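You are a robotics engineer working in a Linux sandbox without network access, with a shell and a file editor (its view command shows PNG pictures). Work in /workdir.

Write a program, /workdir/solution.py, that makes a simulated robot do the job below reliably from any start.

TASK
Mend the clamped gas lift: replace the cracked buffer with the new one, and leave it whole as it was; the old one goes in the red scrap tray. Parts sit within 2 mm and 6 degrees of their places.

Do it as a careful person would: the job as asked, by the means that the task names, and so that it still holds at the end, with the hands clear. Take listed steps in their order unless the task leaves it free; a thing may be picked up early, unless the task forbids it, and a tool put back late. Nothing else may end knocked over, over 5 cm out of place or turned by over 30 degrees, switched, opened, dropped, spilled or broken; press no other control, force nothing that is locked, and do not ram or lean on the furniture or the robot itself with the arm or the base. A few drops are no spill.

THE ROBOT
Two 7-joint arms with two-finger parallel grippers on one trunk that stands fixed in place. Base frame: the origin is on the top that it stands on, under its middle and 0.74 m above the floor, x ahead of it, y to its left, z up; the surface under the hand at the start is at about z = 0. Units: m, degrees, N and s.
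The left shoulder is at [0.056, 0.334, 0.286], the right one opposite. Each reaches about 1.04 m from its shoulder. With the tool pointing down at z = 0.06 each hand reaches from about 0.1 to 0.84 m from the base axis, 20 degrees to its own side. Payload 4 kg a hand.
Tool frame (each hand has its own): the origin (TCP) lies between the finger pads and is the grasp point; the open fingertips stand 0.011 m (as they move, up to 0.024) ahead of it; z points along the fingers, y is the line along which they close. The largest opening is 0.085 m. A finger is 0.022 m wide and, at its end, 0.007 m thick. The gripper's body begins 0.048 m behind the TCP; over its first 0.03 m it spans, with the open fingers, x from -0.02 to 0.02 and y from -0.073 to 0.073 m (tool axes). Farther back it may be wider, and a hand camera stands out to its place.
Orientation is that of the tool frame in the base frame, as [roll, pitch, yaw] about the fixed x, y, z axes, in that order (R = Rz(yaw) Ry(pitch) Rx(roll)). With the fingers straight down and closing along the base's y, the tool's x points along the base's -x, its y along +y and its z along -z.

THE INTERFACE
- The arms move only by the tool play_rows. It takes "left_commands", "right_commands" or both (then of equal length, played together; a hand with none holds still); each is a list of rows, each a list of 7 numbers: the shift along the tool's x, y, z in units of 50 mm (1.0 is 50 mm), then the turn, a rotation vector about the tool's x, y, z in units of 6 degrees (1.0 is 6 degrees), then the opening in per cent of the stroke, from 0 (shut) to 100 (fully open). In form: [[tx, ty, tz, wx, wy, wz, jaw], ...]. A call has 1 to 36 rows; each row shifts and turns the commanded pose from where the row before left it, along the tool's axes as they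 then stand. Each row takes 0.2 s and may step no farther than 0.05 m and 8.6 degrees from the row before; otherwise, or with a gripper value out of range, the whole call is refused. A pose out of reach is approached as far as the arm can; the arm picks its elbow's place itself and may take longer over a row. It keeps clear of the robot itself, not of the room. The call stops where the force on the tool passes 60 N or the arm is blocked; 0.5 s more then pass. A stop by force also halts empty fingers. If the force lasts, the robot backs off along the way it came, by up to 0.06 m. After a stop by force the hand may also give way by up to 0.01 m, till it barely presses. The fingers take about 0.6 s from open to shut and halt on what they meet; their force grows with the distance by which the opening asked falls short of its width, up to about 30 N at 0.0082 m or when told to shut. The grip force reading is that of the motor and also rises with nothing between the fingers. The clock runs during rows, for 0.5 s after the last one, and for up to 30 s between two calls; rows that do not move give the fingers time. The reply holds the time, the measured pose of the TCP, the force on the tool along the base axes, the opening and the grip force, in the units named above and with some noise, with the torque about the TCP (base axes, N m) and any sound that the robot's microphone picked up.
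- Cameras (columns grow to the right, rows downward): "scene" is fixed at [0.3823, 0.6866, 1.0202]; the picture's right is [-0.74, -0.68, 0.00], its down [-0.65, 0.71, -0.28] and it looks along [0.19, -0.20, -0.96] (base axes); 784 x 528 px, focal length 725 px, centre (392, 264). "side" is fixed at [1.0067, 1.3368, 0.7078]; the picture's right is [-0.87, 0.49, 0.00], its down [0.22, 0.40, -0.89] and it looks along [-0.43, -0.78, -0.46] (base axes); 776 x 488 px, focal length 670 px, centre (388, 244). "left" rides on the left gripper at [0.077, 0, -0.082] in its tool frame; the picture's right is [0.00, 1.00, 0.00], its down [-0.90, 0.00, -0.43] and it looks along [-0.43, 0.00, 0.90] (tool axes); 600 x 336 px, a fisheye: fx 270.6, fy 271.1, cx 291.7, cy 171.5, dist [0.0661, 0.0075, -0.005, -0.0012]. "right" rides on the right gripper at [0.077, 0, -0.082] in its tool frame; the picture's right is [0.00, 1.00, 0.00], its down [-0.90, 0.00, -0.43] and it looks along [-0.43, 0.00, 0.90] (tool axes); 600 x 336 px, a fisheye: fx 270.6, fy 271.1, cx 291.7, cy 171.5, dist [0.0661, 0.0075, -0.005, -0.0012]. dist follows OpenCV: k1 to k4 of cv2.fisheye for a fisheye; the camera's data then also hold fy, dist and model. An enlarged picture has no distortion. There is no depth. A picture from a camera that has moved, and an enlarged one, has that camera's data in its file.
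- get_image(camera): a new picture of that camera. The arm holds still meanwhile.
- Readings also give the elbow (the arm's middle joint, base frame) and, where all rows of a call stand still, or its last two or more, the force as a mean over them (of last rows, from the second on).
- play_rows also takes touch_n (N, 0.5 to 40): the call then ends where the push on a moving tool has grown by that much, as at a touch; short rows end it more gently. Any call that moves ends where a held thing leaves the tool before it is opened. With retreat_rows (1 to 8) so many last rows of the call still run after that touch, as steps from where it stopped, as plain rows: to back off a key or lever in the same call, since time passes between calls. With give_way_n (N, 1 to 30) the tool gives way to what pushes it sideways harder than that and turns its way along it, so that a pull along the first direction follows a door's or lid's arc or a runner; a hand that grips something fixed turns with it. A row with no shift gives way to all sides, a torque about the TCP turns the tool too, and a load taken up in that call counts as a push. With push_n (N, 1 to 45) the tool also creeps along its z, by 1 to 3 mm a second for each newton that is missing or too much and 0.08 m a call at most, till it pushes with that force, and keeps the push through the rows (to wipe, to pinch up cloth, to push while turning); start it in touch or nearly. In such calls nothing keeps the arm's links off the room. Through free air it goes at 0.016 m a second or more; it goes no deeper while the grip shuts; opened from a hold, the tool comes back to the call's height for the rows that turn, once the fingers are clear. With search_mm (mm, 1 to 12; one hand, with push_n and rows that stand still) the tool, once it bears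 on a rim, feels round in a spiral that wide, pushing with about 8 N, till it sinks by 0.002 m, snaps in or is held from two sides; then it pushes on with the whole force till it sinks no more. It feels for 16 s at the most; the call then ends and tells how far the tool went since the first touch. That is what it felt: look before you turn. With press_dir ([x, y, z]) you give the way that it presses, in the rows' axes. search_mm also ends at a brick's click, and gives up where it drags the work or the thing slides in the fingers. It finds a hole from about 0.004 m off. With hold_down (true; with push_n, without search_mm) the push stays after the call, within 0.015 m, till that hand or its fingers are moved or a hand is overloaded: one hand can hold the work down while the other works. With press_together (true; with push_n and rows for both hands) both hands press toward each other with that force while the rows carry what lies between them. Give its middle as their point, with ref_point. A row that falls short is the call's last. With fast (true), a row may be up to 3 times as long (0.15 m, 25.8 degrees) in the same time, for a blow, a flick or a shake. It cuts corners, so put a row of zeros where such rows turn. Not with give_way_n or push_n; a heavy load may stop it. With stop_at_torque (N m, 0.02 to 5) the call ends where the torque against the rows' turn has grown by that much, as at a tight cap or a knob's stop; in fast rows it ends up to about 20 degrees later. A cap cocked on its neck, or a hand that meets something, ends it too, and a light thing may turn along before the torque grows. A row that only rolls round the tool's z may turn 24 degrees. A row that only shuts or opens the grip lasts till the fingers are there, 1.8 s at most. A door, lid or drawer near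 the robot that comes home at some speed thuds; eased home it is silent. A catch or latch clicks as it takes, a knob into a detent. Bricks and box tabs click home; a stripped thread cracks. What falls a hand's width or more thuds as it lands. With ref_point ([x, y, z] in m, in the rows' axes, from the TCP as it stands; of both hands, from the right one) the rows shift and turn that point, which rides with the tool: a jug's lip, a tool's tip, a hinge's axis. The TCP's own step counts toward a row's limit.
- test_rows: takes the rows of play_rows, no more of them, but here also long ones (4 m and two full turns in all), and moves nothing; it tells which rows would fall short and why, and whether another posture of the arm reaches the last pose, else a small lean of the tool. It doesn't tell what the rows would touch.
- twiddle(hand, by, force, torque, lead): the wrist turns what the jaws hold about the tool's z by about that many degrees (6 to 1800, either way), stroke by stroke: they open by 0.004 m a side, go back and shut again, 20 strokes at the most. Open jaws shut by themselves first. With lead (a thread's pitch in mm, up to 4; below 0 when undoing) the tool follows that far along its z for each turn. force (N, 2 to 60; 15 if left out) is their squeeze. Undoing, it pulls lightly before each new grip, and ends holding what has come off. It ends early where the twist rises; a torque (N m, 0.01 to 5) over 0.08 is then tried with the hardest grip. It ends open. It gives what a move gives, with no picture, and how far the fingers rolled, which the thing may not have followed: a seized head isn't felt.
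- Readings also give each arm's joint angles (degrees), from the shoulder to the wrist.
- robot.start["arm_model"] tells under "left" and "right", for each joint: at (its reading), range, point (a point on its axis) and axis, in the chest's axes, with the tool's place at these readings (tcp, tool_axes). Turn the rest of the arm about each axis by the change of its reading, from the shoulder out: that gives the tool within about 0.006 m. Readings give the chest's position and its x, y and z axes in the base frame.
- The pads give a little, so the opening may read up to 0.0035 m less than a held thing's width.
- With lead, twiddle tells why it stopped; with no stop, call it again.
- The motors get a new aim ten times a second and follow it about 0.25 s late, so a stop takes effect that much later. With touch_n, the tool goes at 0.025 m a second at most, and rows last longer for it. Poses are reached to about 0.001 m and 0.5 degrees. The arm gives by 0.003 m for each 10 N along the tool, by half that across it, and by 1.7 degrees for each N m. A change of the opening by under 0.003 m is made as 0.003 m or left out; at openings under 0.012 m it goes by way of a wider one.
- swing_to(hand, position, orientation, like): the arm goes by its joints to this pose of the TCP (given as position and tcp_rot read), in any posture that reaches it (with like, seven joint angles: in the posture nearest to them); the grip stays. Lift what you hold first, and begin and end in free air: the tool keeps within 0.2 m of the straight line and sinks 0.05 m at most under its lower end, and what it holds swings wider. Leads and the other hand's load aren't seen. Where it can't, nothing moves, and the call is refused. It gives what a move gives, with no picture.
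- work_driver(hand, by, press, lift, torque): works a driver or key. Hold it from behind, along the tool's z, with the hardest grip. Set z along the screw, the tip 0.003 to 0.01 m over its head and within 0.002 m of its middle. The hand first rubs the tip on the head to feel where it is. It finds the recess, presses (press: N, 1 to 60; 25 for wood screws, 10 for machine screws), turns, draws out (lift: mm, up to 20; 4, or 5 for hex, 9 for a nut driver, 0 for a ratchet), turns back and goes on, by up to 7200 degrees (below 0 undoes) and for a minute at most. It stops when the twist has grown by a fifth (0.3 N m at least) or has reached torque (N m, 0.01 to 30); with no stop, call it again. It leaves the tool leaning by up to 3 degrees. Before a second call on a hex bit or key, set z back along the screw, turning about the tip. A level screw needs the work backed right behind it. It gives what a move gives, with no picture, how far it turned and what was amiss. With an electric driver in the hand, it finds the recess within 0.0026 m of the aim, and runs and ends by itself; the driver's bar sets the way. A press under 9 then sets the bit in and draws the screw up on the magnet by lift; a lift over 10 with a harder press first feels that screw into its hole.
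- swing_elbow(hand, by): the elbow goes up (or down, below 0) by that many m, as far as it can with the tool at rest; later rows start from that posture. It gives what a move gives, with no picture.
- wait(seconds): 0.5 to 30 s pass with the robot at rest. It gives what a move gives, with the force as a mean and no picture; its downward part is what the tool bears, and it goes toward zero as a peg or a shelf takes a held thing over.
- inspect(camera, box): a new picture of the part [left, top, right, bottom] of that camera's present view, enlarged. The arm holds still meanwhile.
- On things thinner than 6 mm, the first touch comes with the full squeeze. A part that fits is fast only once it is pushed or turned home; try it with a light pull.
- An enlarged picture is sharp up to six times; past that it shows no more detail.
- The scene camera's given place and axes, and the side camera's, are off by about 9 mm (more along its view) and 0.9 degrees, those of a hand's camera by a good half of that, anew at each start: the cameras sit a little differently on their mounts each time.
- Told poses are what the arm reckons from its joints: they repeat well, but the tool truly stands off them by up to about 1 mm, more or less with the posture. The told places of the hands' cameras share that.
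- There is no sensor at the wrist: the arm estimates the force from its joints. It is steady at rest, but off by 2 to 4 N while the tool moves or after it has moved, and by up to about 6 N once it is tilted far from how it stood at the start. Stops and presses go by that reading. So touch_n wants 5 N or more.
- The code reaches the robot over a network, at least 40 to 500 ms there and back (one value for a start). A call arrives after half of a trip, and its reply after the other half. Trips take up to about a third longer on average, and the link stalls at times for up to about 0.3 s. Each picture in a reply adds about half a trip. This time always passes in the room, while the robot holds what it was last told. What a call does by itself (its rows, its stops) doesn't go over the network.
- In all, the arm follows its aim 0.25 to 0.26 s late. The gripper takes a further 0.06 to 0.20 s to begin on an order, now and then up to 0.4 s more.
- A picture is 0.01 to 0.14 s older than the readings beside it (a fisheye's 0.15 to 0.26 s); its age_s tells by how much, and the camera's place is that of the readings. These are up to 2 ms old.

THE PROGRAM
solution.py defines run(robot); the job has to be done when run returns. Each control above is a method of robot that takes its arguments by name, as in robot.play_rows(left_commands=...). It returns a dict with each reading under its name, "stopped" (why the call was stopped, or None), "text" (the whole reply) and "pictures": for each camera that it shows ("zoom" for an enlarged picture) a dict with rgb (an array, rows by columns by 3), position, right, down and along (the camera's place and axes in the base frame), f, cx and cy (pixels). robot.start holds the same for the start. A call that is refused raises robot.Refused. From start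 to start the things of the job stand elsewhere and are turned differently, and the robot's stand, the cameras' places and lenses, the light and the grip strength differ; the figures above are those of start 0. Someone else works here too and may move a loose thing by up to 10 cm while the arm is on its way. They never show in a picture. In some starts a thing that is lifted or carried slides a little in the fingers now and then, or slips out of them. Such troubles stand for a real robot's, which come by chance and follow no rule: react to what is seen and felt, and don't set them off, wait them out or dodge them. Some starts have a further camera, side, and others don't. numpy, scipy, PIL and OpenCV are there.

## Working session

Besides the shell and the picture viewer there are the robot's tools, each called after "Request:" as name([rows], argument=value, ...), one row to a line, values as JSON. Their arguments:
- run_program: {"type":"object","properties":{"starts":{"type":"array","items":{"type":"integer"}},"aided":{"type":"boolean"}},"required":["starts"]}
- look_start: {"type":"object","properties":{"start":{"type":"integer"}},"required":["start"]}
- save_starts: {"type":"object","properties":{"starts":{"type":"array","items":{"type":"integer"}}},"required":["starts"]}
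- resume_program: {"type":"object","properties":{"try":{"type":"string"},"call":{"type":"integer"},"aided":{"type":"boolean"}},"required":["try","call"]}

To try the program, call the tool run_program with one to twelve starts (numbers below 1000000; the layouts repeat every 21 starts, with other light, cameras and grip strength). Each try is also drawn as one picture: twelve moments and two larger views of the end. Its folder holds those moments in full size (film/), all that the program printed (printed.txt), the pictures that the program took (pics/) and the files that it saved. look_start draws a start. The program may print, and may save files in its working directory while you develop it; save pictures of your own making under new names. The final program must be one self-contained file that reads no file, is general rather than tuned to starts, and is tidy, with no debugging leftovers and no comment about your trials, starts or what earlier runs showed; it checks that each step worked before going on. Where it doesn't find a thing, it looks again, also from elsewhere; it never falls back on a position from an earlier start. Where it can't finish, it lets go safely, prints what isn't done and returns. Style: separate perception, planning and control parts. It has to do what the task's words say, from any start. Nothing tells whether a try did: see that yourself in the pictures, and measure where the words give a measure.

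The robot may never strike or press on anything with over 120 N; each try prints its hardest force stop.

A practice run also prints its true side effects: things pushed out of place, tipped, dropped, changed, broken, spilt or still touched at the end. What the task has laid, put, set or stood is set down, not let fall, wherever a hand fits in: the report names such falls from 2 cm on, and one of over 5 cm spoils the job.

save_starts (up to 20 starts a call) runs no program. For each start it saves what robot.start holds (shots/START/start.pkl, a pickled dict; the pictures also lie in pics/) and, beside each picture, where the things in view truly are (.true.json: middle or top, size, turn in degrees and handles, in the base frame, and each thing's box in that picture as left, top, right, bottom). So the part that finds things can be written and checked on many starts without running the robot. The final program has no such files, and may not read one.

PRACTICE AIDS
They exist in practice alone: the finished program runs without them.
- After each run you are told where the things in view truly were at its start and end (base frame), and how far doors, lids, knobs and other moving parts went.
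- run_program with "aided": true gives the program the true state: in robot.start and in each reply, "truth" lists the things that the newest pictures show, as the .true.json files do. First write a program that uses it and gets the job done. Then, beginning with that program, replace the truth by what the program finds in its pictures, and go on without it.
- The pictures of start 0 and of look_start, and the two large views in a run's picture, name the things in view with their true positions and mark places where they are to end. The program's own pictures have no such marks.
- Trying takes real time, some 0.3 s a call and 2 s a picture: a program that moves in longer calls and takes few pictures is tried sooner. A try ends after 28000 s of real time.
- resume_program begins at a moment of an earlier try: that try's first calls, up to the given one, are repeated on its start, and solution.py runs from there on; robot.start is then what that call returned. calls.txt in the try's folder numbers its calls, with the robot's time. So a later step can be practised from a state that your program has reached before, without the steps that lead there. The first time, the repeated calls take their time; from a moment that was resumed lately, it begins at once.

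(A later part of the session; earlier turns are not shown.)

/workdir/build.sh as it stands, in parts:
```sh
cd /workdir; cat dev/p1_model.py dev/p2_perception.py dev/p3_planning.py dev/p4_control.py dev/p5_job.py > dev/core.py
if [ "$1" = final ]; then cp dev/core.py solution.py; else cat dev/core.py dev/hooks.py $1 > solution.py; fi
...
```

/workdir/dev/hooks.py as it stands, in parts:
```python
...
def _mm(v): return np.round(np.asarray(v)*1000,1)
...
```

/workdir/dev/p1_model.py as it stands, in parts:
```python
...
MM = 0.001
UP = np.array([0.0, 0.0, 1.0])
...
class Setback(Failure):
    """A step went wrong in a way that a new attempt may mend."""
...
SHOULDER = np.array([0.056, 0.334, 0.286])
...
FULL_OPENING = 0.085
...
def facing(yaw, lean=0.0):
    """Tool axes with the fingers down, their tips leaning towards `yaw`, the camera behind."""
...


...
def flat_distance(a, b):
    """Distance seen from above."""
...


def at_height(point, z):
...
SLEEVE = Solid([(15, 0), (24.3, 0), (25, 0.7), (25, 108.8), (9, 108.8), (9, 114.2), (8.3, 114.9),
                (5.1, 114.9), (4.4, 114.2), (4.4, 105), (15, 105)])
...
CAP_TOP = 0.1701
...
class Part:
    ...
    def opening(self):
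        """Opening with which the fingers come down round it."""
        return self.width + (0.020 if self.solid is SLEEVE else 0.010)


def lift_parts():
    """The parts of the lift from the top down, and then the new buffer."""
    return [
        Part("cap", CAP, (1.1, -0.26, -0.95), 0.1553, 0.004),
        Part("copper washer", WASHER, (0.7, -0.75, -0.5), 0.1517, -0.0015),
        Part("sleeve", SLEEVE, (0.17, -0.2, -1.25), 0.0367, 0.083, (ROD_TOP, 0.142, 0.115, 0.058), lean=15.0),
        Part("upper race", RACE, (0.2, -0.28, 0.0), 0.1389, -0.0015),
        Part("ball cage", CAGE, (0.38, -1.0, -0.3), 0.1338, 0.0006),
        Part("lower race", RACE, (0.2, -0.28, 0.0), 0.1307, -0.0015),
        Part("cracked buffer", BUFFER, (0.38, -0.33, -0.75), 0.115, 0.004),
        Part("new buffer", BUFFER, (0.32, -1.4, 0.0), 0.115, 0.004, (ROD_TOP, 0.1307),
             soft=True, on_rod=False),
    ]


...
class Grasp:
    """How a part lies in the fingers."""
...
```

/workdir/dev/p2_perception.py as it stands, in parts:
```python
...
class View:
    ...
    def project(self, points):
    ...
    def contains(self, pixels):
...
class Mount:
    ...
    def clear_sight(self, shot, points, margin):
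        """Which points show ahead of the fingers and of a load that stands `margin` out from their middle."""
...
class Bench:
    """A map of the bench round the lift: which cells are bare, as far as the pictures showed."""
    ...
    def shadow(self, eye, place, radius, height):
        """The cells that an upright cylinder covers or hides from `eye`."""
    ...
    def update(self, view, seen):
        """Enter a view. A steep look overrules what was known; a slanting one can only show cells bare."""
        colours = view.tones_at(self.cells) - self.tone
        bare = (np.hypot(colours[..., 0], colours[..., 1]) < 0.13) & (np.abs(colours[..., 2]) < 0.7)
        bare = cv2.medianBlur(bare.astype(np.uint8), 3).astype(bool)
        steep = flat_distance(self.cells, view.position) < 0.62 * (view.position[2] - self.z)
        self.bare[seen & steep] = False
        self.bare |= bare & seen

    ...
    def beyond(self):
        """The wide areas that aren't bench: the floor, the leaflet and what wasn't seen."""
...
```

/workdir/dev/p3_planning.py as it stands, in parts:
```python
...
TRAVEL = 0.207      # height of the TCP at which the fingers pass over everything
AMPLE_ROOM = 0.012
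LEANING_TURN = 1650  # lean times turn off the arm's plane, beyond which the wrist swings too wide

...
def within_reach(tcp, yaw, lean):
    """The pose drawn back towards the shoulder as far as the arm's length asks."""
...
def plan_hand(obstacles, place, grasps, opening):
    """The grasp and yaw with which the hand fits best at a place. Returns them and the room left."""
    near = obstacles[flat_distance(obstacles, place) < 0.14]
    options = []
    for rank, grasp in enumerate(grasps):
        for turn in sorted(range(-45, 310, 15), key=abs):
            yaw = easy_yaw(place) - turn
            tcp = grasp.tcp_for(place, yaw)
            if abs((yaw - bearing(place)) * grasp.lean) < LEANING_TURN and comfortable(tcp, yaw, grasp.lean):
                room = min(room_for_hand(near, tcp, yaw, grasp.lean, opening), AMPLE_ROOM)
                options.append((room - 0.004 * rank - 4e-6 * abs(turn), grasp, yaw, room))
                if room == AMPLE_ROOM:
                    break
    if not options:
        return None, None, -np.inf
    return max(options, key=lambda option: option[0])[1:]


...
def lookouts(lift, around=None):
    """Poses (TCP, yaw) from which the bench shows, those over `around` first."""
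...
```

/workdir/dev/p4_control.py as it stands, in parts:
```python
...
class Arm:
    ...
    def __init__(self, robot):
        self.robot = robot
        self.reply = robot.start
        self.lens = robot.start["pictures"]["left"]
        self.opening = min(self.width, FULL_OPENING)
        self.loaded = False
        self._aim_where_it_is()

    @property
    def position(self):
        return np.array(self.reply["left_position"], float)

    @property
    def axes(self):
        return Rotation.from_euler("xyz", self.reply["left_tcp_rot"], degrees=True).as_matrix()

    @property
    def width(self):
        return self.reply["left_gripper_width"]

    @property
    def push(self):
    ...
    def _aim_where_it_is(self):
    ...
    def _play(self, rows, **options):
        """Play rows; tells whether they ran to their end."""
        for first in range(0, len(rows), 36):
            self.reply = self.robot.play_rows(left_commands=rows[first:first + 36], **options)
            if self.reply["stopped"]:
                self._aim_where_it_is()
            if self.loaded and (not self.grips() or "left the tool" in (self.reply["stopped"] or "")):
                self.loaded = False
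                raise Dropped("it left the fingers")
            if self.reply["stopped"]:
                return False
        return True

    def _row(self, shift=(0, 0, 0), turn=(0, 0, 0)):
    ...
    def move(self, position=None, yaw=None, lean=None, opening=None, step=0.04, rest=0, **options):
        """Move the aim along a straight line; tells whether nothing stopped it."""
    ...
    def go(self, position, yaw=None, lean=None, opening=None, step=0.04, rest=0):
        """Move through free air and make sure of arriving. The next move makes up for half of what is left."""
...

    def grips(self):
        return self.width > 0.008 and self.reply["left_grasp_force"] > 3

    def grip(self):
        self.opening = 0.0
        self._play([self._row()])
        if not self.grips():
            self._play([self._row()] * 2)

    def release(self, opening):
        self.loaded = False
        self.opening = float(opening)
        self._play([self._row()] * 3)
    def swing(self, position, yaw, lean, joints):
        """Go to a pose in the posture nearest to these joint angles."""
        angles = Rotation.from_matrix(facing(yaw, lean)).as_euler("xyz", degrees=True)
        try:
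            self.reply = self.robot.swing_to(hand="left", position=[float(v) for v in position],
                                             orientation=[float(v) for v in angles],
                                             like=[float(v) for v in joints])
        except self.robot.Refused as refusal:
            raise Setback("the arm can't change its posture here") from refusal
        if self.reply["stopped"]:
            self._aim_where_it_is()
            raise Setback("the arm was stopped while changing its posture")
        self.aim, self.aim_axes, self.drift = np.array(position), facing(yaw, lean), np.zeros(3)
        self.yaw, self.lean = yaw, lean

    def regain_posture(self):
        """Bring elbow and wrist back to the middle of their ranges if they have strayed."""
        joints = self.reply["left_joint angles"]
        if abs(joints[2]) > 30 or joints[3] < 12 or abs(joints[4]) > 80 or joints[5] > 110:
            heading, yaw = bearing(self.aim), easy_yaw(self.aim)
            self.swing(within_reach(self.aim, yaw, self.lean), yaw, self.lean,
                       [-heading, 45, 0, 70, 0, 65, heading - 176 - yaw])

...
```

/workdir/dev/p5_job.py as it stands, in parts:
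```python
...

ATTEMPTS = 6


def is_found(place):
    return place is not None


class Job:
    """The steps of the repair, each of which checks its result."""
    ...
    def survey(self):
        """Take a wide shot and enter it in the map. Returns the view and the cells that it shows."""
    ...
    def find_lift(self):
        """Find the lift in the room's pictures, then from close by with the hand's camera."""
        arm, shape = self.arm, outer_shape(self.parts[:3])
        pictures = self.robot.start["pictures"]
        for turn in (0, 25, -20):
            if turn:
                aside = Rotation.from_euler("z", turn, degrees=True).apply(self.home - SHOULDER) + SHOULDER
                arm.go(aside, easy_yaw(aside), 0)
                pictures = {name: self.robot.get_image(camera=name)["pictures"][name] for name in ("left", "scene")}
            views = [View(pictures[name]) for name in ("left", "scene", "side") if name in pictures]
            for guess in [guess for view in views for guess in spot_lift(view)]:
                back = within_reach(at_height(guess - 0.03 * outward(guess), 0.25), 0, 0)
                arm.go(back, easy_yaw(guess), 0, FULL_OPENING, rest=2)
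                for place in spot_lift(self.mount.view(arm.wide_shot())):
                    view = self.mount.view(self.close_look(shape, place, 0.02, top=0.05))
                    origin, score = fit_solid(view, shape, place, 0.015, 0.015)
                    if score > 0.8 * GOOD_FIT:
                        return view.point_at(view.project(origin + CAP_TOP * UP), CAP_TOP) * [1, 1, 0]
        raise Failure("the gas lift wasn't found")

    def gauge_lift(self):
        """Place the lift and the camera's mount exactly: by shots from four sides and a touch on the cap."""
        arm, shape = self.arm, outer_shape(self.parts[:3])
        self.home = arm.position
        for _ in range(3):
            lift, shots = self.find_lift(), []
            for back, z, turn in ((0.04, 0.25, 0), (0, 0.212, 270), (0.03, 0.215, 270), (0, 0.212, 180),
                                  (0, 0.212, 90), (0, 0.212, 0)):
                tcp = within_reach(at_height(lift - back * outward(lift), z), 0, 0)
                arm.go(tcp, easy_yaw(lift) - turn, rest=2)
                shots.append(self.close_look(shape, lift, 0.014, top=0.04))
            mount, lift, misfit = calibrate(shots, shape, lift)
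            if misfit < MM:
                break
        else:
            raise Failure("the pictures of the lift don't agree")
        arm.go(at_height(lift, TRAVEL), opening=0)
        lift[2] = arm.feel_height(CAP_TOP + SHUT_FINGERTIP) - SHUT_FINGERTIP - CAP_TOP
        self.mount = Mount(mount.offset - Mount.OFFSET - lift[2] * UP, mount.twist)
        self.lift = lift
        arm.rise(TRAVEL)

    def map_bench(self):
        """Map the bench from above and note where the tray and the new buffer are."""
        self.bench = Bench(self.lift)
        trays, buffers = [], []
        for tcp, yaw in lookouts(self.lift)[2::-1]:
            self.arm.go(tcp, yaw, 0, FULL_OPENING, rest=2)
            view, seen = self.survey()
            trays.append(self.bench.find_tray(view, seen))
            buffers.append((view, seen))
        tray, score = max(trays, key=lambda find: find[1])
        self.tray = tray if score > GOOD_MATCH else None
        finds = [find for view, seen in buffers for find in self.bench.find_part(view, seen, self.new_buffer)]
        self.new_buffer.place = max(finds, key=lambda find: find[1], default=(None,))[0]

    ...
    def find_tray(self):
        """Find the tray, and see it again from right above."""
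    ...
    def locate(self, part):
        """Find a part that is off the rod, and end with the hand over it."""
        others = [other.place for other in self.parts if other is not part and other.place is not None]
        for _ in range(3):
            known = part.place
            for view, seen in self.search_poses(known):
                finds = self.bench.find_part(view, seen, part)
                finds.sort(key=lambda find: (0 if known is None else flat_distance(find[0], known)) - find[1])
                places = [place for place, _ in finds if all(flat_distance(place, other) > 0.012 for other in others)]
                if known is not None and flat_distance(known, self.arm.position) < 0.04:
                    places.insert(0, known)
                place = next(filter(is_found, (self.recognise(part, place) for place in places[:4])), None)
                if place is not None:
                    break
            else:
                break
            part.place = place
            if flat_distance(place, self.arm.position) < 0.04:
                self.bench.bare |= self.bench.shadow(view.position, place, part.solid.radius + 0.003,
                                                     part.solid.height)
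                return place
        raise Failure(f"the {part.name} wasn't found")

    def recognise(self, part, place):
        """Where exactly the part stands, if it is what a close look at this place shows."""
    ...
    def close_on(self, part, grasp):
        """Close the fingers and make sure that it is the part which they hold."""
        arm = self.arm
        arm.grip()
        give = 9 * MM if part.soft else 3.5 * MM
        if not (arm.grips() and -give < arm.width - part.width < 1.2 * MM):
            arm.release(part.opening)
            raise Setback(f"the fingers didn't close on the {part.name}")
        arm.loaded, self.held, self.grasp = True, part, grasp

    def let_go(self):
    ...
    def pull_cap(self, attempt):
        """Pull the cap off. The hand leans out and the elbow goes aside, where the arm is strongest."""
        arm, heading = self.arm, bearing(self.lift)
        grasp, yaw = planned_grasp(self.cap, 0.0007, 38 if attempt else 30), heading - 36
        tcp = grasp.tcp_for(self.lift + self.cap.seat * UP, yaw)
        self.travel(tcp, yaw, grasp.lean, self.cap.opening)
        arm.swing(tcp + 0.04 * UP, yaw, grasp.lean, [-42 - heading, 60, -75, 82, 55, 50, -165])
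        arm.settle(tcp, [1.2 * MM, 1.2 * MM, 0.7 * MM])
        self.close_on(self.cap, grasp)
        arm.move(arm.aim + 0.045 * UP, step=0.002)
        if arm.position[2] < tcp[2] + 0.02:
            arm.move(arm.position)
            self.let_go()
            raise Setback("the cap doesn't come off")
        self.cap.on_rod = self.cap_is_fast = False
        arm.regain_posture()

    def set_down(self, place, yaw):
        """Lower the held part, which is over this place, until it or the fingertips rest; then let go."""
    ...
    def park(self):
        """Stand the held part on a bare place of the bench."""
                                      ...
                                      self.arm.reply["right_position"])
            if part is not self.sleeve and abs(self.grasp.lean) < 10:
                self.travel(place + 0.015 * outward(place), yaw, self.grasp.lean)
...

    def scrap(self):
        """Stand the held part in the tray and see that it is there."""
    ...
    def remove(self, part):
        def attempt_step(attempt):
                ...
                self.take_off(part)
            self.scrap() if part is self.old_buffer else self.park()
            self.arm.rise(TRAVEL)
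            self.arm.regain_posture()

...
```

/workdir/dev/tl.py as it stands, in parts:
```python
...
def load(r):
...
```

```bash
cd /workdir; cat dev/hooks.py; echo ------; cat dev/x1.py; echo -----; cat dev/xa.py; echo ----; cat show.sh; cat dev/tl.py; cat mnt.py; cat maps.py; ls runs | tail -20; nproc; cat kin.py
```

```text
# ---- development logging (not part of the final program)
import pickle as _pk, time as _time, traceback as _tb
np.set_printoptions(suppress=True, linewidth=200, precision=1)
_S={'n':0,'job':None,'shots':[],'truth':None}
def _mm(v): return np.round(np.asarray(v)*1000,1)
def _log(*a): print(f"[{_S['n']}]",*a)
class _Robot:
    def __init__(s,r):
        s._r=r; s.start=r.start; s.Refused=r.Refused
        if 'left' not in (s.start.get('pictures') or {}): s.start={**s.start,'pictures':r.get_image(camera='left')['pictures']}
    def __getattr__(s,name):
        f=getattr(s._r,name)
        def g(**k):
            try: r=f(**k)
            except s._r.Refused as e: _log('REFUSED',name,e); raise
            _S['n']+=1
            if r.get('truth') and r.get('pictures'): _S['truth']=r['truth']
            ex=[x[:110] for x in r['text'].split('\n') if x.startswith(('heard','stopped','row','it ','the '))] if name in('play_rows','swing_to') else []
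            if ex or name=='swing_to': _log('   !',name,*ex,'p',_mm(r['left_position']),'F',r['left_force'],'w',r['left_gripper_width'],'q',np.round(r['left_joint angles']).astype(int))
            return r
        return g
def _wrap(owner,name,after=None,before=None):
    isdict=isinstance(owner,dict); f=owner[name] if isdict else getattr(owner,name)
    def g(*a,**k):
        if before: before(*a,**k)
        try: r=f(*a,**k)
        except Setback as e:
            if not getattr(e,'_l',0): e._l=1; j=_S['job']; _log('SETBACK in',name,':',e,'p',_mm(j.arm.position),'aim',_mm(j.arm.aim),'w',j.arm.width,'q',np.round(j.arm.reply['left_joint angles']).astype(int))
            raise
        if after: after(r,*a,**k)
        return r
    if isdict: owner[name]=g
    else: setattr(owner,name,g)
def _keep(r,arm,*a):
    _S['last']=r; j=_S['job']; ok,b=cv2.imencode('.png',np.ascontiguousarray(r.picture['rgb']))
    _S['shots'].append(dict(n=_S['n'],why=[f.name for f in _tb.extract_stack() if f.name not in('g','_keep','run','<lambda>')][-4:],pic={**r.picture,'rgb':None},png=b,tcp=r.tcp,w=arm.width,held=j.held and j.held.name,grasp=j.grasp and (j.grasp.origin,j.grasp.lean),truth=_S['truth']))
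_wrap(Arm,'wide_shot',_keep); _wrap(Arm,'close_shot',_keep); _wrap(Arm,'go'); _wrap(Arm,'move')
_wrap(Arm,'settle',lambda r,arm,*a:_S.__setitem__('settle',f"{_mm(r)}/{_S['n']-_S['n0']}"),lambda *a:_S.__setitem__('n0',_S['n']))
_wrap(Arm,'feel_height',lambda r,arm,e:_log('  felt',_mm(r),'exp',_mm(e),'F',arm.push))
_G=globals()
_wrap(_G,'calibrate',lambda r,*a:_log('calib',_mm(r[0].offset),np.degrees(r[0].twist).round(2),_mm(r[1]),'misfit',_mm(r[2])))
_wrap(_G,'fit_solid',lambda r,*a,**k:_S.setdefault('fits',[]).append(r))
_wrap(_G,'fit_grasp',lambda r,m,s,p,g,w:_log('  grasp',_mm(g.origin),'->',_mm(r[0].origin),'lean %.1f->%.1f score %.2f w %.1f'%(g.lean,r[0].lean,r[1],w*1000)))
_wrap(_G,'plan_hand',lambda r,*a:_S.__setitem__('hand',r))
def _tone(j,p):
    s=_S['last']; v=j.mount.view(s); o=_S['fits'][0][0]
    return (np.median(v.tones_at(circle(o,0.9*p.solid.radius,o[2]+0.95*p.solid.height)),axis=0)-j.bench.tone).astype(float).round(2).tolist()
def _h(): g,y,r=_S['hand']; return 'yaw %.0f lean %.0f room %.0f'%(y,g.lean,r*1000) if g else 'unreachable'
_wrap(Job,'map_bench',lambda r,j:_log('tray',j.tray and (_mm(j.tray.middle),int(j.tray.turn)),'buffer',None if j.new_buffer.place is None else _mm(j.new_buffer.place),'tone',j.bench.tone.astype(float).round(2).tolist()))
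_wrap(Bench,'find_tray',lambda r,*a:_S.__setitem__('ts',r[1]))
_wrap(Job,'find_tray',lambda r,j:_log('  tray',_mm(j.tray.middle),j.tray.turn,'%.2f'%_S['ts']))
_wrap(Bench,'find_part',lambda r,*a:_S.__setitem__('fp',' '.join('%d,%d:%.2f'%(p[0]*1000,p[1]*1000,s) for p,s in sorted(r,key=lambda x:-x[1])[:4])))
_wrap(Job,'recognise',lambda r,j,p,pl:_log('  seen',p.name,_mm(pl),'->',None if r is None else _mm(r),[round(f[1],2) for f in _S['fits']],_tone(j,p),'|',_S.pop('fp',None) or _h()),lambda *a:_S.__setitem__('fits',[]))
_wrap(Job,'shows_on_seat',lambda r,j,p:_log('  seat',p.name,r,_mm(_S['fits'][-1][0]-j.seat_of(p))[:2],'%.2f'%_S['fits'][-1][1]))
_wrap(Job,'is_in_tray',lambda r,j,p:_log('  intray',r,_mm(_S['fits'][-1][0]),'%.2f'%_S['fits'][-1][1]))
_wrap(Job,'close_on',lambda r,j,p,g:_log('grip',p.name,'w',_mm(j.arm.width),'g',j.arm.reply['left_grasp_force'],'z',_mm(j.arm.position[2]),'settle',_S.pop('settle','')))
_wrap(Job,'set_down',lambda r,j,pl,y:_log('  set',_mm(pl),_h(),'q',np.round(j.arm.reply['left_joint angles']).astype(int)))
_wrap(Arm,'get_past',lambda r,a,z,s:_log('  ledge',r,_mm(a.position[2]-z),'F',a.reply['left_force'],'settle',_S.pop('settle','')) if not r or 'settle' in _S else None)
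_wrap(Job,'let_go',None,lambda j:_log('  seated dz',_mm(j.arm.position+j.arm.axes@j.grasp.origin-j.seat_of(j.held)),'F',j.arm.reply['left_force']) if j.held.on_rod else None)
for _n in('park','scrap','fetch','put_on','pull_cap','take_off','check_grasp','recover'): _wrap(Job,_n)
_wrap(Job,'recover',None,lambda j,p:_log('RECOVER',p.name))
_init=Job.__init__
def _i(s,r): _S['job']=s; _init(s,r)
Job.__init__=_i
_run=run
def run(robot):
    t=_time.time()
    try: _run(_Robot(robot))
    finally:
        j=_S['job']
        _pk.dump(dict(shots=_S['shots'],mount=(j.mount.offset,j.mount.twist),lift=j.lift,bare=j.bench and j.bench.bare,tone=j.bench and j.bench.tone),open('log.pkl','wb'))
        print('calls',_S['n'],'pics',len(_S['shots']),'cpu %.0f'%_time.process_time(),'real %.0f'%(_time.time()-t))
        print(' '*2500)
------


def run(robot):
    robot=_Robot(robot)
    job=Job(robot); arm=job.arm; arm.opening=0.0
    job.lift=LIFT; job.mount=Mount(np.array(MOUNT[0])-Mount.OFFSET,np.array(MOUNT[1]))
    part=job.held=job.parts[1]; job.grasp=planned_grasp(part,part.pinch,0); arm.loaded=True
    arm.rise(TRAVEL,step=0.006); p=np.array([0.6,0.5,TRAVEL]); arm.go(p); arm.go(at_height(p,0.06))
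    for n in range(10):
        job.check_grasp()
        for k in range(8): arm.move(p+[0.03*(k%2),0,-0.15+0.02*(k%2)],rest=6)
    print(arm.reply['clock']-robot.start['clock'])
    print(' '*2500)

MOUNT=[[0.07855641514936883, 0.005513450974290771, -0.0855165372980128], [0.007237166233771488, 0.0026686236518588384, -0.0005641820937574319]]
LIFT=np.array([0.7077779633593404, 0.5081046199947874, -0.0002999999999999947])
TONE=np.array([-0.1710643768310547, 0.10668420791625977, 5.0106353759765625])
-----


def run(robot):
    robot=_Robot(robot)
    job=Job(robot); arm=job.arm
    job.lift=LIFT; job.mount=Mount(np.array(MOUNT[0])-Mount.OFFSET,np.array(MOUNT[1]))
    part=job.parts[1]; yaw=arm.yaw; place=np.array([0.5629,0.3616,0.0001]); home=place.copy()
    for press,sq,lean,dyaw in VARIANTS:
        g=planned_grasp(part,0,lean); y=yaw+dyaw
        arm.go(g.tcp_for(place,y)+0.03*UP,y,lean,0.038,rest=2)
        r=robot.get_image(camera='left'); place=at_height([t['centre'] for t in r['truth'] if t['name']=='copper washer'][0],home[2]); sc=1
        if sc<0.4: print('lost it'); break
        tcp=g.tcp_for(place,y); arm.go(tcp+0.02*UP)
        arm.lower(tcp[2]-press*MM,step=0.005); z0=arm.position[2]; f0=arm.push
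        arm.opening=sq*MM; arm._play([arm._row()]*(1 if sq==0 else 4))
        s=f"{press} {sq} {lean} {dyaw} z {_mm(z0)} {_mm(arm.position[2])} F {f0} w {_mm(arm.width)} g {arm.reply['left_grasp_force']}"
        t0=arm.reply['clock']; arm.move(tcp+0.012*UP,step=0.006); ws=[]
        for k in range(12):
            arm.move(g.tcp_for(home,y)+[-0.02*(k%2),0.0,0.012+0.02*(k%2)],rest=6); ws.append(float(_mm(arm.width)))
            if arm.width<0.02: place=at_height(arm.position+arm.axes@g.origin,home[2]); break
        else:
            arm.move(g.tcp_for(home,y)+0.012*UP); arm.lower(tcp[2]-1*MM); place=home.copy()
        print(s,'held %.0f s'%(arm.reply['clock']-t0),'LOST' if ws[-1]<20 else '',sorted(set(ws)))
        arm.release(0.038)
    print(' '*2500)
VARIANTS=[(4,0,0,0),(4,23,0,0),(4,0,0,0),(4,23,0,0),(4,0,0,0),(4,23,0,0),(4,0,0,0),(4,23,0,0),(4,0,0,0),(4,23,0,0),(4,0,0,0),(4,23,0,0)]

MOUNT=[[0.07863533107725366, 0.003041869720101152, -0.0807390903910285], [0.003685751490534584, 0.0035697028112729543, 0.003112848581214503]]
LIFT=np.array([0.7077890933105025, 0.5080678278913305, 9.999999999998899e-05])
TONE=np.array([-0.09531021118164062, 0.0942525863647461, 5.141663551330566])
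----
# show.sh run-number [pattern]
D=$(ls -d runs/$1* | tail -1); echo $D; grep -v '^ *$' $D/printed.txt | cut -c1-${3:-170} | grep -E "${2:-.}"
import pickle,sys,glob; sys.path.insert(0,'/workdir/dev')
from core import *
np.set_printoptions(suppress=True,linewidth=200,precision=3)
def load(r):
    L=pickle.load(open(f'/workdir/runs/{r}/log.pkl','rb'))
    L['m']=Mount(L['mount'][0]-Mount.OFFSET,L['mount'][1])
    for s in L['shots']:
        s['shot']=lambda s=s: Shot({**s['pic'],'rgb':cv2.imdecode(s['png'],1)},s['tcp'])
    return L
import pickle,sys
L=pickle.load(open('/workdir/runs/%s/log.pkl'%sys.argv[1],'rb'))
open('/workdir/dev/x1.py','a').write('\nMOUNT=%r\nLIFT=np.array(%r)\nTONE=np.array(%r)\n'%([L['mount'][0].tolist(),L['mount'][1].tolist()],L['lift'].tolist(),L['tone'].tolist()))
import pickle,sys,cv2,numpy as np
ims=[]
for r in sys.argv[1:]:
    L=pickle.load(open(f'/workdir/runs/{r}/log.pkl','rb')); b=L['bare']; lift=L['lift']
    im=np.zeros(b.shape+(3,),np.uint8); im[b]=(200,160,120)
    def px(p): return (int((p[1]-lift[1])/0.002+250),int((p[0]-lift[0])/0.002+250))
    for rad in (0.37,0.58,0.68): cv2.circle(im,px((0.056,0.334)),int(rad/0.002),(0,120,0),1)
    cv2.circle(im,px(lift),12,(0,0,255),1)
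    im=np.ascontiguousarray(im[::-1,::-1]); cv2.putText(im,r,(3,14),0,0.5,(255,255,255)); ims.append(im)
while len(ims)%3: ims.append(ims[0]*0)
cv2.imwrite('/workdir/tmp/a.png',np.vstack([np.hstack(ims[i:i+3]) for i in range(0,len(ims),3)]))
017_start0
018_start0
019_start0
020_start0
021_start0
022_start0
022_start1
022_start2
023_start2
024_start2
025_start1
025_start3
025_start4
025_start5
025_start6
025_start7
026_start6
027_start6
028_start2
029_start6
2
import numpy as np, pickle
from scipy.spatial.transform import Rotation as Rot
from scipy.optimize import least_squares
S=pickle.load(open('/workdir/shots/0/start.pkl','rb')); M=S['arm_model']['left']; CH=np.array(S['chest position'])
P=np.array(M['point'])+CH; A=np.array(M['axis']); A/=np.linalg.norm(A,axis=1)[:,None]; Q0=np.array(M['at']); T0=np.array(M['tcp'])+CH; R0=np.array(M['tool_axes']).T
def facing(az, lean=0.0):
    return Rot.from_euler('z',az,degrees=True).as_matrix()@Rot.from_euler('y',-lean,degrees=True).as_matrix()@np.diag([-1.,1.,-1.])
up=(P[3]-P[1])/np.linalg.norm(P[3]-P[1]); fo=(P[5]-P[3])/np.linalg.norm(P[5]-P[3]); ha=R0[:,2]
MASS=[(1,1.1636,P[1]+up*0.0996),(2,1.1636,P[1]+up*0.328),(3,0.93,P[3]+fo*0.0755),(4,0.678,P[3]+fo*0.272),(5,0.678,P[5]+ha*0.045),(6,0.5,P[5]+ha*0.135),(6,1.1,P[5]+ha*0.22)]
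def fk(q):
    R=np.eye(3);t=np.zeros(3);pts=[];axs=[];Ts=[]
    for i in range(7):
        p=R@P[i]+t;a=R@A[i];pts.append(p);axs.append(a)
        Ri=Rot.from_rotvec(a*np.radians(q[i]-Q0[i])).as_matrix()
        R=Ri@R;t=Ri@(t-p)+p;Ts.append((R,t))
    return R@T0+t,R@R0,np.array(pts),np.array(axs),Ts
def maxpull(q):
    p,R,pts,axs,Ts=fk(q); out=[]
    for j in range(7):
        g=sum(axs[j]@np.cross(Ts[k][0]@c+Ts[k][1]-pts[j],[0,0,-9.81*m]) for k,m,c in MASS if k>=j)
        f=axs[j]@np.cross(p-pts[j],[0,0,-1.]); lim=39 if j<4 else 9
        out.append(min(999,(lim-g*np.sign(f))/max(abs(f),1e-6)))
    return np.array(out)
def ik(p,R,q3,q0):
    def res(q):
        a,b,*_=fk(q); return np.r_[(a-p)*10,Rot.from_matrix(b.T@R).as_rotvec(),(q[2]-q3)*0.01]
    r=least_squares(res,q0); return r.x,np.abs(r.fun).max()
if __name__=='__main__':
    q=np.array([-12.0, 58.5, 13.3, 34.2, -11.3, 88.2, -160.6]); print(fk(q)[0],maxpull(q).round())
    for lean in (0,15,25,35,45):
      for az in (15,-15,45):
        for q3 in (0,30,60,90,-30,-60,-90):
            R=facing(az,lean); tip=np.array([0.708,0.508,0.164]); p=tip-R[:,2]*0.015
            qq,e=ik(p,R,q3,np.array([-15+q3*0.4,50,q3,60,-q3,50,-160]))
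            if e<1e-3 and (az==15 or lean in(25,35)): print(lean,az,q3,qq.round(),maxpull(qq).round(),'elbow',fk(qq)[2][3].round(2))
```

```bash
cd /workdir; for r in 026 027 028 029; do sh show.sh $r . 220 | head -30; done; sh show.sh 025_start3 'grip '; sh show.sh 025_start6 'grip '
```

```text
runs/026_start6
[11]    ! play_rows stopped in row 2 (left hand): the held thing left the tool; the commanded pose is now the measured one p [574.1 548.7  36. ] F [2.5, 0.0, 1.4] w 0.0 q [   0   56   43   83  -42   58 -127]
5 0 0 0 z 22.4 23.6 F 8.0 w 27.7 g 30.7 held 11 s LOST [0.0, 27.7]
lost it
runs/027_start6
[10]    ! play_rows stopped in row 4 (left hand): the held thing left the tool; the commanded pose is now the measured one p [604.3 548.4  55.6] F [2.1, -2.0, -0.6] w 0.0 q [   0   58   44   75  -41   64 -131]
5 0 0 0 z 22.3 23.7 F 9.5 w 27.4 g 30.5 held 9 s LOST [0.0, 27.4]
[21]    ! play_rows stopped in row 6 (left hand): the held thing left the tool; the commanded pose is now the measured one p [603.8 548.7  56.1] F [0.6, -1.0, 0.2] w 0.0 q [  -1   57   44   75  -41   64 -131]
2 0 0 0 z 22.3 23.7 F 3.4 w 27.7 g 30.6 held 9 s LOST [0.0, 27.7]
5 25 0 0 z 22.3 23.4 F 9.2 w 28.1 g 17.4 held 30 s  [28.1]
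5 0 0 -15 z 22.3 23.5 F 6.4 w 25.8 g 31.2 held 30 s  [25.8]
[70]    ! play_rows stopped in row 3 (left hand): the held thing left the tool; the commanded pose is now the measured one p [571.6 548.8  37.7] F [-0.3, 0.5, 0.2] w 0.0 q [-12  45  26 104 -64  30 -96]
5 0 20 0 z 24.6 28.1 F 7.5 w 0.0 g 21.1 held 3 s LOST [0.0]
5 0 0 0 z 22.4 23.3 F 8.7 w 25.5 g 30.4 held 30 s  [25.5]
2 0 0 0 z 22.3 23.6 F 4.0 w 25.8 g 30.4 held 30 s  [25.8]
5 25 0 0 z 22.4 23.3 F 9.4 w 25.5 g 29.9 held 30 s  [25.5]
[151]    ! play_rows stopped in row 7 (left hand): the held thing left the tool; the commanded pose is now the measured one p [603.8 548.3  56. ] F [0.8, -1.4, 1.1] w 0.0 q [  -3   56   38   75  -36   61 -112]
5 0 0 -22 z 22.3 23.5 F 7.6 w 28.1 g 30.6 held 22 s LOST [0.0, 28.1]
5 0 20 0 z 24.9 25.8 F 6.9 w 25.8 g 30.6 held 30 s  [25.8]
[183]    ! play_rows stopped in row 5 (left hand): the held thing left the tool; the commanded pose is now the measured one p [603.7 548.3  55.9] F [1.2, 0.0, 0.1] w 0.0 q [  -1   57   43   75  -40   63 -132]
5 0 0 0 z 22.4 23.6 F 9.2 w 25.8 g 30.7 held 9 s LOST [0.0, 25.8]
2 0 0 0 z 22.2 23.6 F 2.8 w 25.5 g 30.9 held 30 s  [25.5]
runs/028_start2
4 0 0 0 z 22.5 23.7 F 4.9 w 28.1 g 43.0 held 29 s  [28.1]
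[30]    ! play_rows stopped in row 3 (left hand): the held thing left the tool; the commanded pose is now the measured one p [562.7 361.3  35.8] F [0.7, 0.0, 0.1] w 0.0227 q [  -6   45   -4   94    4   41 -101]
4 23 0 0 z 22.7 23.9 F 6.5 w 27.7 g 26.8 held 28 s  [22.7, 27.7]
[57]    ! play_rows stopped in row 1 (left hand): the held thing left the tool; the commanded pose is now the measured one p [548.1 362.1  51. ] F [-0.4, -0.5, -0.9] w 0.0 q [  -6   42   -3   97    3   41 -100]
4 0 0 0 z 22.8 24.0 F 5.7 w 27.7 g 37.6 held 19 s LOST [0.0, 27.7]
4 23 0 0 z 22.6 23.7 F 6.7 w 25.9 g 21.7 held 29 s  [25.9]
[85]    ! play_rows stopped in row 3 (left hand): the held thing left the tool; the commanded pose is now the measured one p [564.4 362.2  32.7] F [0.6, -1.3, -1.1] w 0.0 q [  -5   46   -3   94    3   41 -100]
4 0 0 0 z 22.8 23.7 F 3.7 w 25.6 g 42.9 held 3 s LOST [0.0]
4 23 0 0 z 22.6 23.6 F 4.0 w 25.6 g 16.6 held 29 s  [25.6]
[114]    ! play_rows stopped in row 3 (left hand): the held thing left the tool; the commanded pose is now the measured one p [563.1 361.7  33.1] F [1.1, -0.5, -1.1] w 0.0 q [  -5   45   -2   94    2   40 -100]
4 0 0 0 z 22.8 24.1 F 3.7 w 25.9 g 42.8 held 3 s LOST [0.0]
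4 23 0 0 z 22.7 24.0 F 5.4 w 25.9 g 17.5 held 29 s  [25.9]
[143]    ! play_rows stopped in row 3 (left hand): the held thing left the tool; the commanded pose is now the measured one p [561.9 362.   36.2] F [0.9, -0.3, -1.5] w 0.0 q [ -5  45  -2  94   2  41 -99]
4 0 0 0 z 22.7 23.5 F 6.0 w 25.6 g 43.1 held 3 s LOST [0.0]
4 23 0 0 z 22.5 23.7 F 4.7 w 25.9 g 17.8 held 29 s  [25.9]
[172]    ! play_rows stopped in row 3 (left hand): the held thing left the tool; the commanded pose is now the measured one p [563.4 360.7  30.3] F [-0.3, -0.7, -1.1] w 0.0 q [ -5  46  -2  94   2  40 -99]
4 0 0 0 z 22.6 23.9 F 5.9 w 25.6 g 42.8 held 3 s LOST [0.0]
4 23 0 0 z 22.5 23.7 F 6.5 w 25.9 g 17.2 held 29 s  [25.6]
runs/029_start6
[4]   grasp [ 0.   0.  22.4] -> [ 0.2 -0.  23.3] lean 0.0->-0.3 score 0.69 w 27.7
[13]   grasp [ 0.2 -0.  23.3] -> [ 0.2 -0.  23.3] lean -0.3->-0.3 score 0.64 w 27.7
[22]   grasp [ 0.2 -0.  23.3] -> [ 0.2 -0.  23.3] lean -0.3->-0.3 score 0.64 w 27.7
[31]   grasp [ 0.2 -0.  23.3] -> [ 0.2 -0.  23.3] lean -0.3->-0.3 score 0.64 w 27.7
[40]   grasp [ 0.2 -0.  23.3] -> [ 0.2 -0.  23.3] lean -0.3->-0.3 score 0.64 w 27.7
[49]   grasp [ 0.2 -0.  23.3] -> [ 0.2 -0.  23.3] lean -0.3->-0.3 score 0.64 w 27.7
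[58]   grasp [ 0.2 -0.  23.3] -> [ 0.2 -0.  23.3] lean -0.3->-0.3 score 0.63 w 27.7
[67]   grasp [ 0.2 -0.  23.3] -> [ 0.2 -0.  23.3] lean -0.3->-0.3 score 0.64 w 27.7
[76]   grasp [ 0.2 -0.  23.3] -> [ 0.2 -0.  23.3] lean -0.3->-0.3 score 0.63 w 27.7
[85]   grasp [ 0.2 -0.  23.3] -> [ 0.2 -0.  23.3] lean -0.3->-0.3 score 0.64 w 27.7
183.6
runs/025_start3
[32] grip cap w 17.7 g 39.9 z 182.2 settle [ 0.7 -0.6  0.6]/2
[44] grip copper washer w 27.2 g 39.8 z 174.7 settle [-0.3 -0.4 -0.1]/2
[57] grip sleeve w 48.5 g 39.3 z 143.5 settle [ 0.1  0.4 -0.4]/2
[69] grip upper race w 23.2 g 39.2 z 161.7 settle [-0.2  0.1  0.1]/2
[85] grip ball cage w 20.3 g 40.1 z 158.6 settle [-0.  -0.3  0.4]/2
[100] grip lower race w 23.2 g 40.7 z 153.3 settle [-0.3 -0.2  0.5]/2
[115] grip cracked buffer w 23.6 g 40.0 z 143.3 settle [-0.3 -0.1 -0.3]/2
[136] grip new buffer w 19.2 g 39.9 z 28.4 settle 
[162] grip lower race w 23.2 g 39.7 z 23.9 settle 
[184] grip ball cage w 20.3 g 39.9 z 24.0 settle 
[206] grip upper race w 23.2 g 39.6 z 24.0 settle 
[224] grip upper race w 23.2 g 40.1 z 25.7 settle 
[248] grip sleeve w 48.5 g 40.0 z 107.0 settle 
[276] grip copper washer w 27.9 g 39.9 z 23.7 settle 
[300] grip cap w 18.1 g 39.7 z 28.9 settle 
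runs/025_start6
[32] grip cap w 17.5 g 30.8 z 182.7 settle [-0.2 -0.4  0.4]/2
[44] grip copper washer w 27.7 g 30.8 z 174.3 settle [-0.4 -0.1 -0.3]/2
[57] grip sleeve w 49.8 g 30.8 z 142.6 settle [ 0.  -0.6  0.2]/2
[69] grip upper race w 24.7 g 30.8 z 161.5 settle [-0.1 -0.2 -0.1]/2
[85] grip ball cage w 21.7 g 30.9 z 158.2 settle [-0.  -0.1  0.2]/2
[96] grip ball cage w 21.7 g 31.4 z 158.7 settle [-0.6  0.2 -0.3]/2
[111] grip lower race w 23.2 g 30.8 z 153.6 settle [ 0.4 -0.5  0.3]/2
[127] grip cracked buffer w 23.6 g 30.5 z 143.3 settle [ 0.3 -0.4 -0.1]/2
[148] grip new buffer w 19.4 g 30.2 z 28.2 settle 
[172] grip lower race w 23.2 g 30.8 z 23.6 settle 
[194] grip ball cage w 21.7 g 30.1 z 23.9 settle 
[218] grip upper race w 24.7 g 30.3 z 23.8 settle 
[240] grip sleeve w 49.8 g 30.7 z 106.4 settle 
[268] grip copper washer w 27.7 g 31.2 z 23.8 settle 
[293] grip copper washer w 27.7 g 30.9 z 23.6 settle 
[307] grip copper washer w 27.7 g 31.2 z 23.5 settle 
[320] grip copper washer w 28.1 g 30.7 z 23.4 settle 
[342] grip cap w 17.5 g 31.0 z 28.2 settle 
```

```bash
cd /workdir; cp -r dev tmp/dev_bak1; python3 - <<'EOF'
import re
def sub(path, old, new, count=1):
    s=open(path).read()
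    assert s.count(old)>=1, (path, old)
    assert count!=1 or s.count(old)==1, (path, old, s.count(old))
    open(path,'w').write(s.replace(old,new))
m,p,pl,c,j=['dev/'+n for n in ('p1_model.py','p2_perception.py','p3_planning.py','p4_control.py','p5_job.py')]
# model
sub(m,'''        return self.width + (0.020 if self.solid is SLEEVE else 0.010)
''','''        return self.width + (0.020 if self.solid is SLEEVE else 0.010)

    @property
    def squeezes(self):
        """Openings to ask for in turn until it is held. A hard grip would squirt a thin part out."""
        return (self.width - 2 * MM, self.width - 5 * MM) if self.thin else (0.0,)
''')
sub(m,'0.1517, -0.0015)','0.1517, -0.0025)')
sub(m,'0.1389, -0.0015)','0.1389, -0.002)')
# perception
sub(p,'''        bare = (np.hypot(colours[..., 0], colours[..., 1]) < 0.13) & (np.abs(colours[..., 2]) < 0.7)
''','''        red, blue, light = np.moveaxis(colours, -1, 0)
        bare = (np.hypot(red, blue) < 0.13) & (np.abs(blue - red) < 0.1) & (np.abs(light) < 0.7)
''')
# planning
sub(pl,'for turn in sorted(range(-45, 310, 15), key=abs):','for turn in range(0, 310, 15):')
sub(pl,'4e-6 * abs(turn)','4e-6 * turn')
sub(pl,'AMPLE_ROOM = 0.012\n','SWING_SAG = 0.058   # the hand may sink this much while the arm changes its posture\nAMPLE_ROOM = 0.012\n')
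# control
sub(c,'''        self.loaded = False
        self._aim_where_it_is()

    @property
    def position''','''        self.load_width = None
        self._aim_where_it_is()

    @property
    def position''')
sub(c,'''            if self.loaded and (not self.grips() or "left the tool" in (self.reply["stopped"] or "")):
                self.loaded = False
''','''            if self.loaded and (not self.grips(self.load_width) or "left the tool" in (self.reply["stopped"] or "")):
                self.load_width = None
''')
sub(c,'''    @property
    def push(self):''','''    @property
    def loaded(self):
        return self.load_width is not None

    @property
    def push(self):''')
sub(c,'''    def grips(self):
        return self.width > 0.008 and self.reply["left_grasp_force"] > 3

    def grip(self):
        self.opening = 0.0
        self._play([self._row()])
        if not self.grips():
            self._play([self._row()] * 2)

    def release(self, opening):
        self.loaded = False
''','''    def grips(self, width):
        """Whether the fingers bear on something of about this width."""
        least = max(0.7 * width, self.opening + 0.3 * MM)
        return least < self.width < width + 1.5 * MM and self.reply["left_grasp_force"] > 3

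    def grip(self, width, openings):
        """Ask for one opening after another until something of this width is held; tells whether it is."""
        for opening in openings:
            self.opening = opening
            self._play([self._row()] * 4)
            if self.grips(width) and self.width > opening + 1.2 * MM:
                self.load_width = width
                break
        return self.loaded

    def release(self, opening):
        self.load_width = None
''')
sub(c,'''        """Go to a pose in the posture nearest to these joint angles."""
        angles''','''        """Rise, and go over a position in the posture nearest to these joint angles."""
        z = self.aim[2] + SWING_SAG
        if not self.move(within_reach(at_height(self.aim, z), self.yaw, self.lean), step=0.02):
            raise Setback("the arm was stopped on its way")
        position = within_reach(at_height(position, z), yaw, lean)
        angles''')
sub(c,'''            self.swing(within_reach(self.aim, yaw, self.lean), yaw, self.lean,
                       [-heading, 45, 0, 70, 0, 65, heading - 176 - yaw])''','''            self.swing(self.aim, yaw, self.lean, [-heading, 45, 0, 70, 0, 65, heading - 176 - yaw])''')
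sub(c,'np.array(position), facing(yaw, lean), np.zeros(3)','position, facing(yaw, lean), np.zeros(3)')
# job
sub(j,'''def is_found(place):
    return place is not None


''','')
sub(j,'''ATTEMPTS = 6

''','''ATTEMPTS = 6
CAP_LEAN = 12.0  # the cap is set down with the hand this upright, and rocks onto its rim

''')
sub(j,'''                place = next(filter(is_found, (self.recognise(part, place) for place in places[:4])), None)
''','''                looks = (self.recognise(part, place) for place in places[:4])
                place = next((origin for origin in looks if origin is not None), None)
''')
sub(j,'''        arm = self.arm
        arm.grip()
        give = 9 * MM if part.soft else 3.5 * MM
        if not (arm.grips() and -give < arm.width - part.width < 1.2 * MM):
            arm.release(part.opening)
            raise Setback(f"the fingers didn't close on the {part.name}")
        arm.loaded, self.held, self.grasp = True, part, grasp
''','''        arm = self.arm
        if not arm.grip(part.width, part.squeezes) or (not part.soft and arm.width < 0.87 * part.width):
            arm.release(part.opening)
            raise Setback(f"the fingers didn't close on the {part.name}")
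        self.held, self.grasp = part, grasp
''')
sub(j,'arm.swing(tcp + 0.04 * UP, yaw','arm.swing(tcp, yaw')
sub(j,'''        arm.regain_posture()

    def set_down''','''        self.grasp = Grasp(grasp.origin, CAP_LEAN)
        arm.go(arm.aim, lean=CAP_LEAN)
        arm.regain_posture()

    def set_down''')
sub(j,'''        self.home = arm.position
''','')
sub(j,'''        pictures = self.robot.start["pictures"]
''','''        pictures, home = self.robot.start["pictures"], np.array(self.robot.start["left_position"])
''')
sub(j,'self.home - SHOULDER','home - SHOULDER')
sub(j,'''        trays, buffers = [], []
        for tcp, yaw in lookouts(self.lift)[2::-1]:
            self.arm.go(tcp, yaw, 0, FULL_OPENING, rest=2)
            view, seen = self.survey()
            trays.append(self.bench.find_tray(view, seen))
            buffers.append((view, seen))
        tray, score = max(trays, key=lambda find: find[1])
''','''        surveys = []
        for tcp, yaw in lookouts(self.lift)[2::-1]:
            self.arm.go(tcp, yaw, 0, FULL_OPENING, rest=2)
            surveys.append(self.survey())
        tray, score = max((self.bench.find_tray(view, seen) for view, seen in surveys), key=lambda find: find[1])
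''')
sub(j,'for view, seen in buffers for find','for view, seen in surveys for find')
sub(j,'''            self.scrap() if part is self.old_buffer else self.park()
''','''            if part is self.old_buffer:
                self.scrap()
            else:
                self.park()
''')
sub(j,'if part is not self.sleeve and abs(self.grasp.lean) < 10:','if part is not self.sleeve:')
sub('dev/hooks.py',"'g',j.arm.reply['left_grasp_force']","'ask',_mm(j.arm.opening),'g',j.arm.reply['left_grasp_force']")
EOF
sh build.sh; cat > dev/t6.py <<'EOF'
from tl import *
ims=[]
for r in sys.argv[1:]:
    L=load(r); b=Bench(L['lift']); b.tone=L['tone']
    for s in L['shots']:
        if 'map_bench' in s['why']:
            shot=s['shot'](); view=L['m'].view(shot)
            seen=view.contains(view.project(b.cells))&L['m'].clear_sight(shot,b.cells,0.014)
            seen&=flat_distance(b.cells,view.position)<1.3*view.position[2]
            b.update(view,seen&~b.shadow(view.position,L['lift'],0.026,CAP_TOP))
    im=np.zeros(b.bare.shape+(3,),np.uint8); im[b.bare]=(200,160,120); im[b.beyond()&~b.bare]=(60,60,60)
    im=np.ascontiguousarray(im[::-1,::-1]); cv2.putText(im,r,(3,14),0,0.5,(255,255,255)); ims.append(im)
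while len(ims)%4: ims.append(ims[0]*0)
cv2.imwrite('/workdir/tmp/a.png',np.vstack([np.hstack(ims[i:i+4]) for i in range(0,len(ims),4)]))
EOF
cd dev; python3 t6.py 022_start0 022_start2 025_start1 025_start3 025_start4 025_start5 025_start6 025_start7
```

```text
1356 dev/core.py
```

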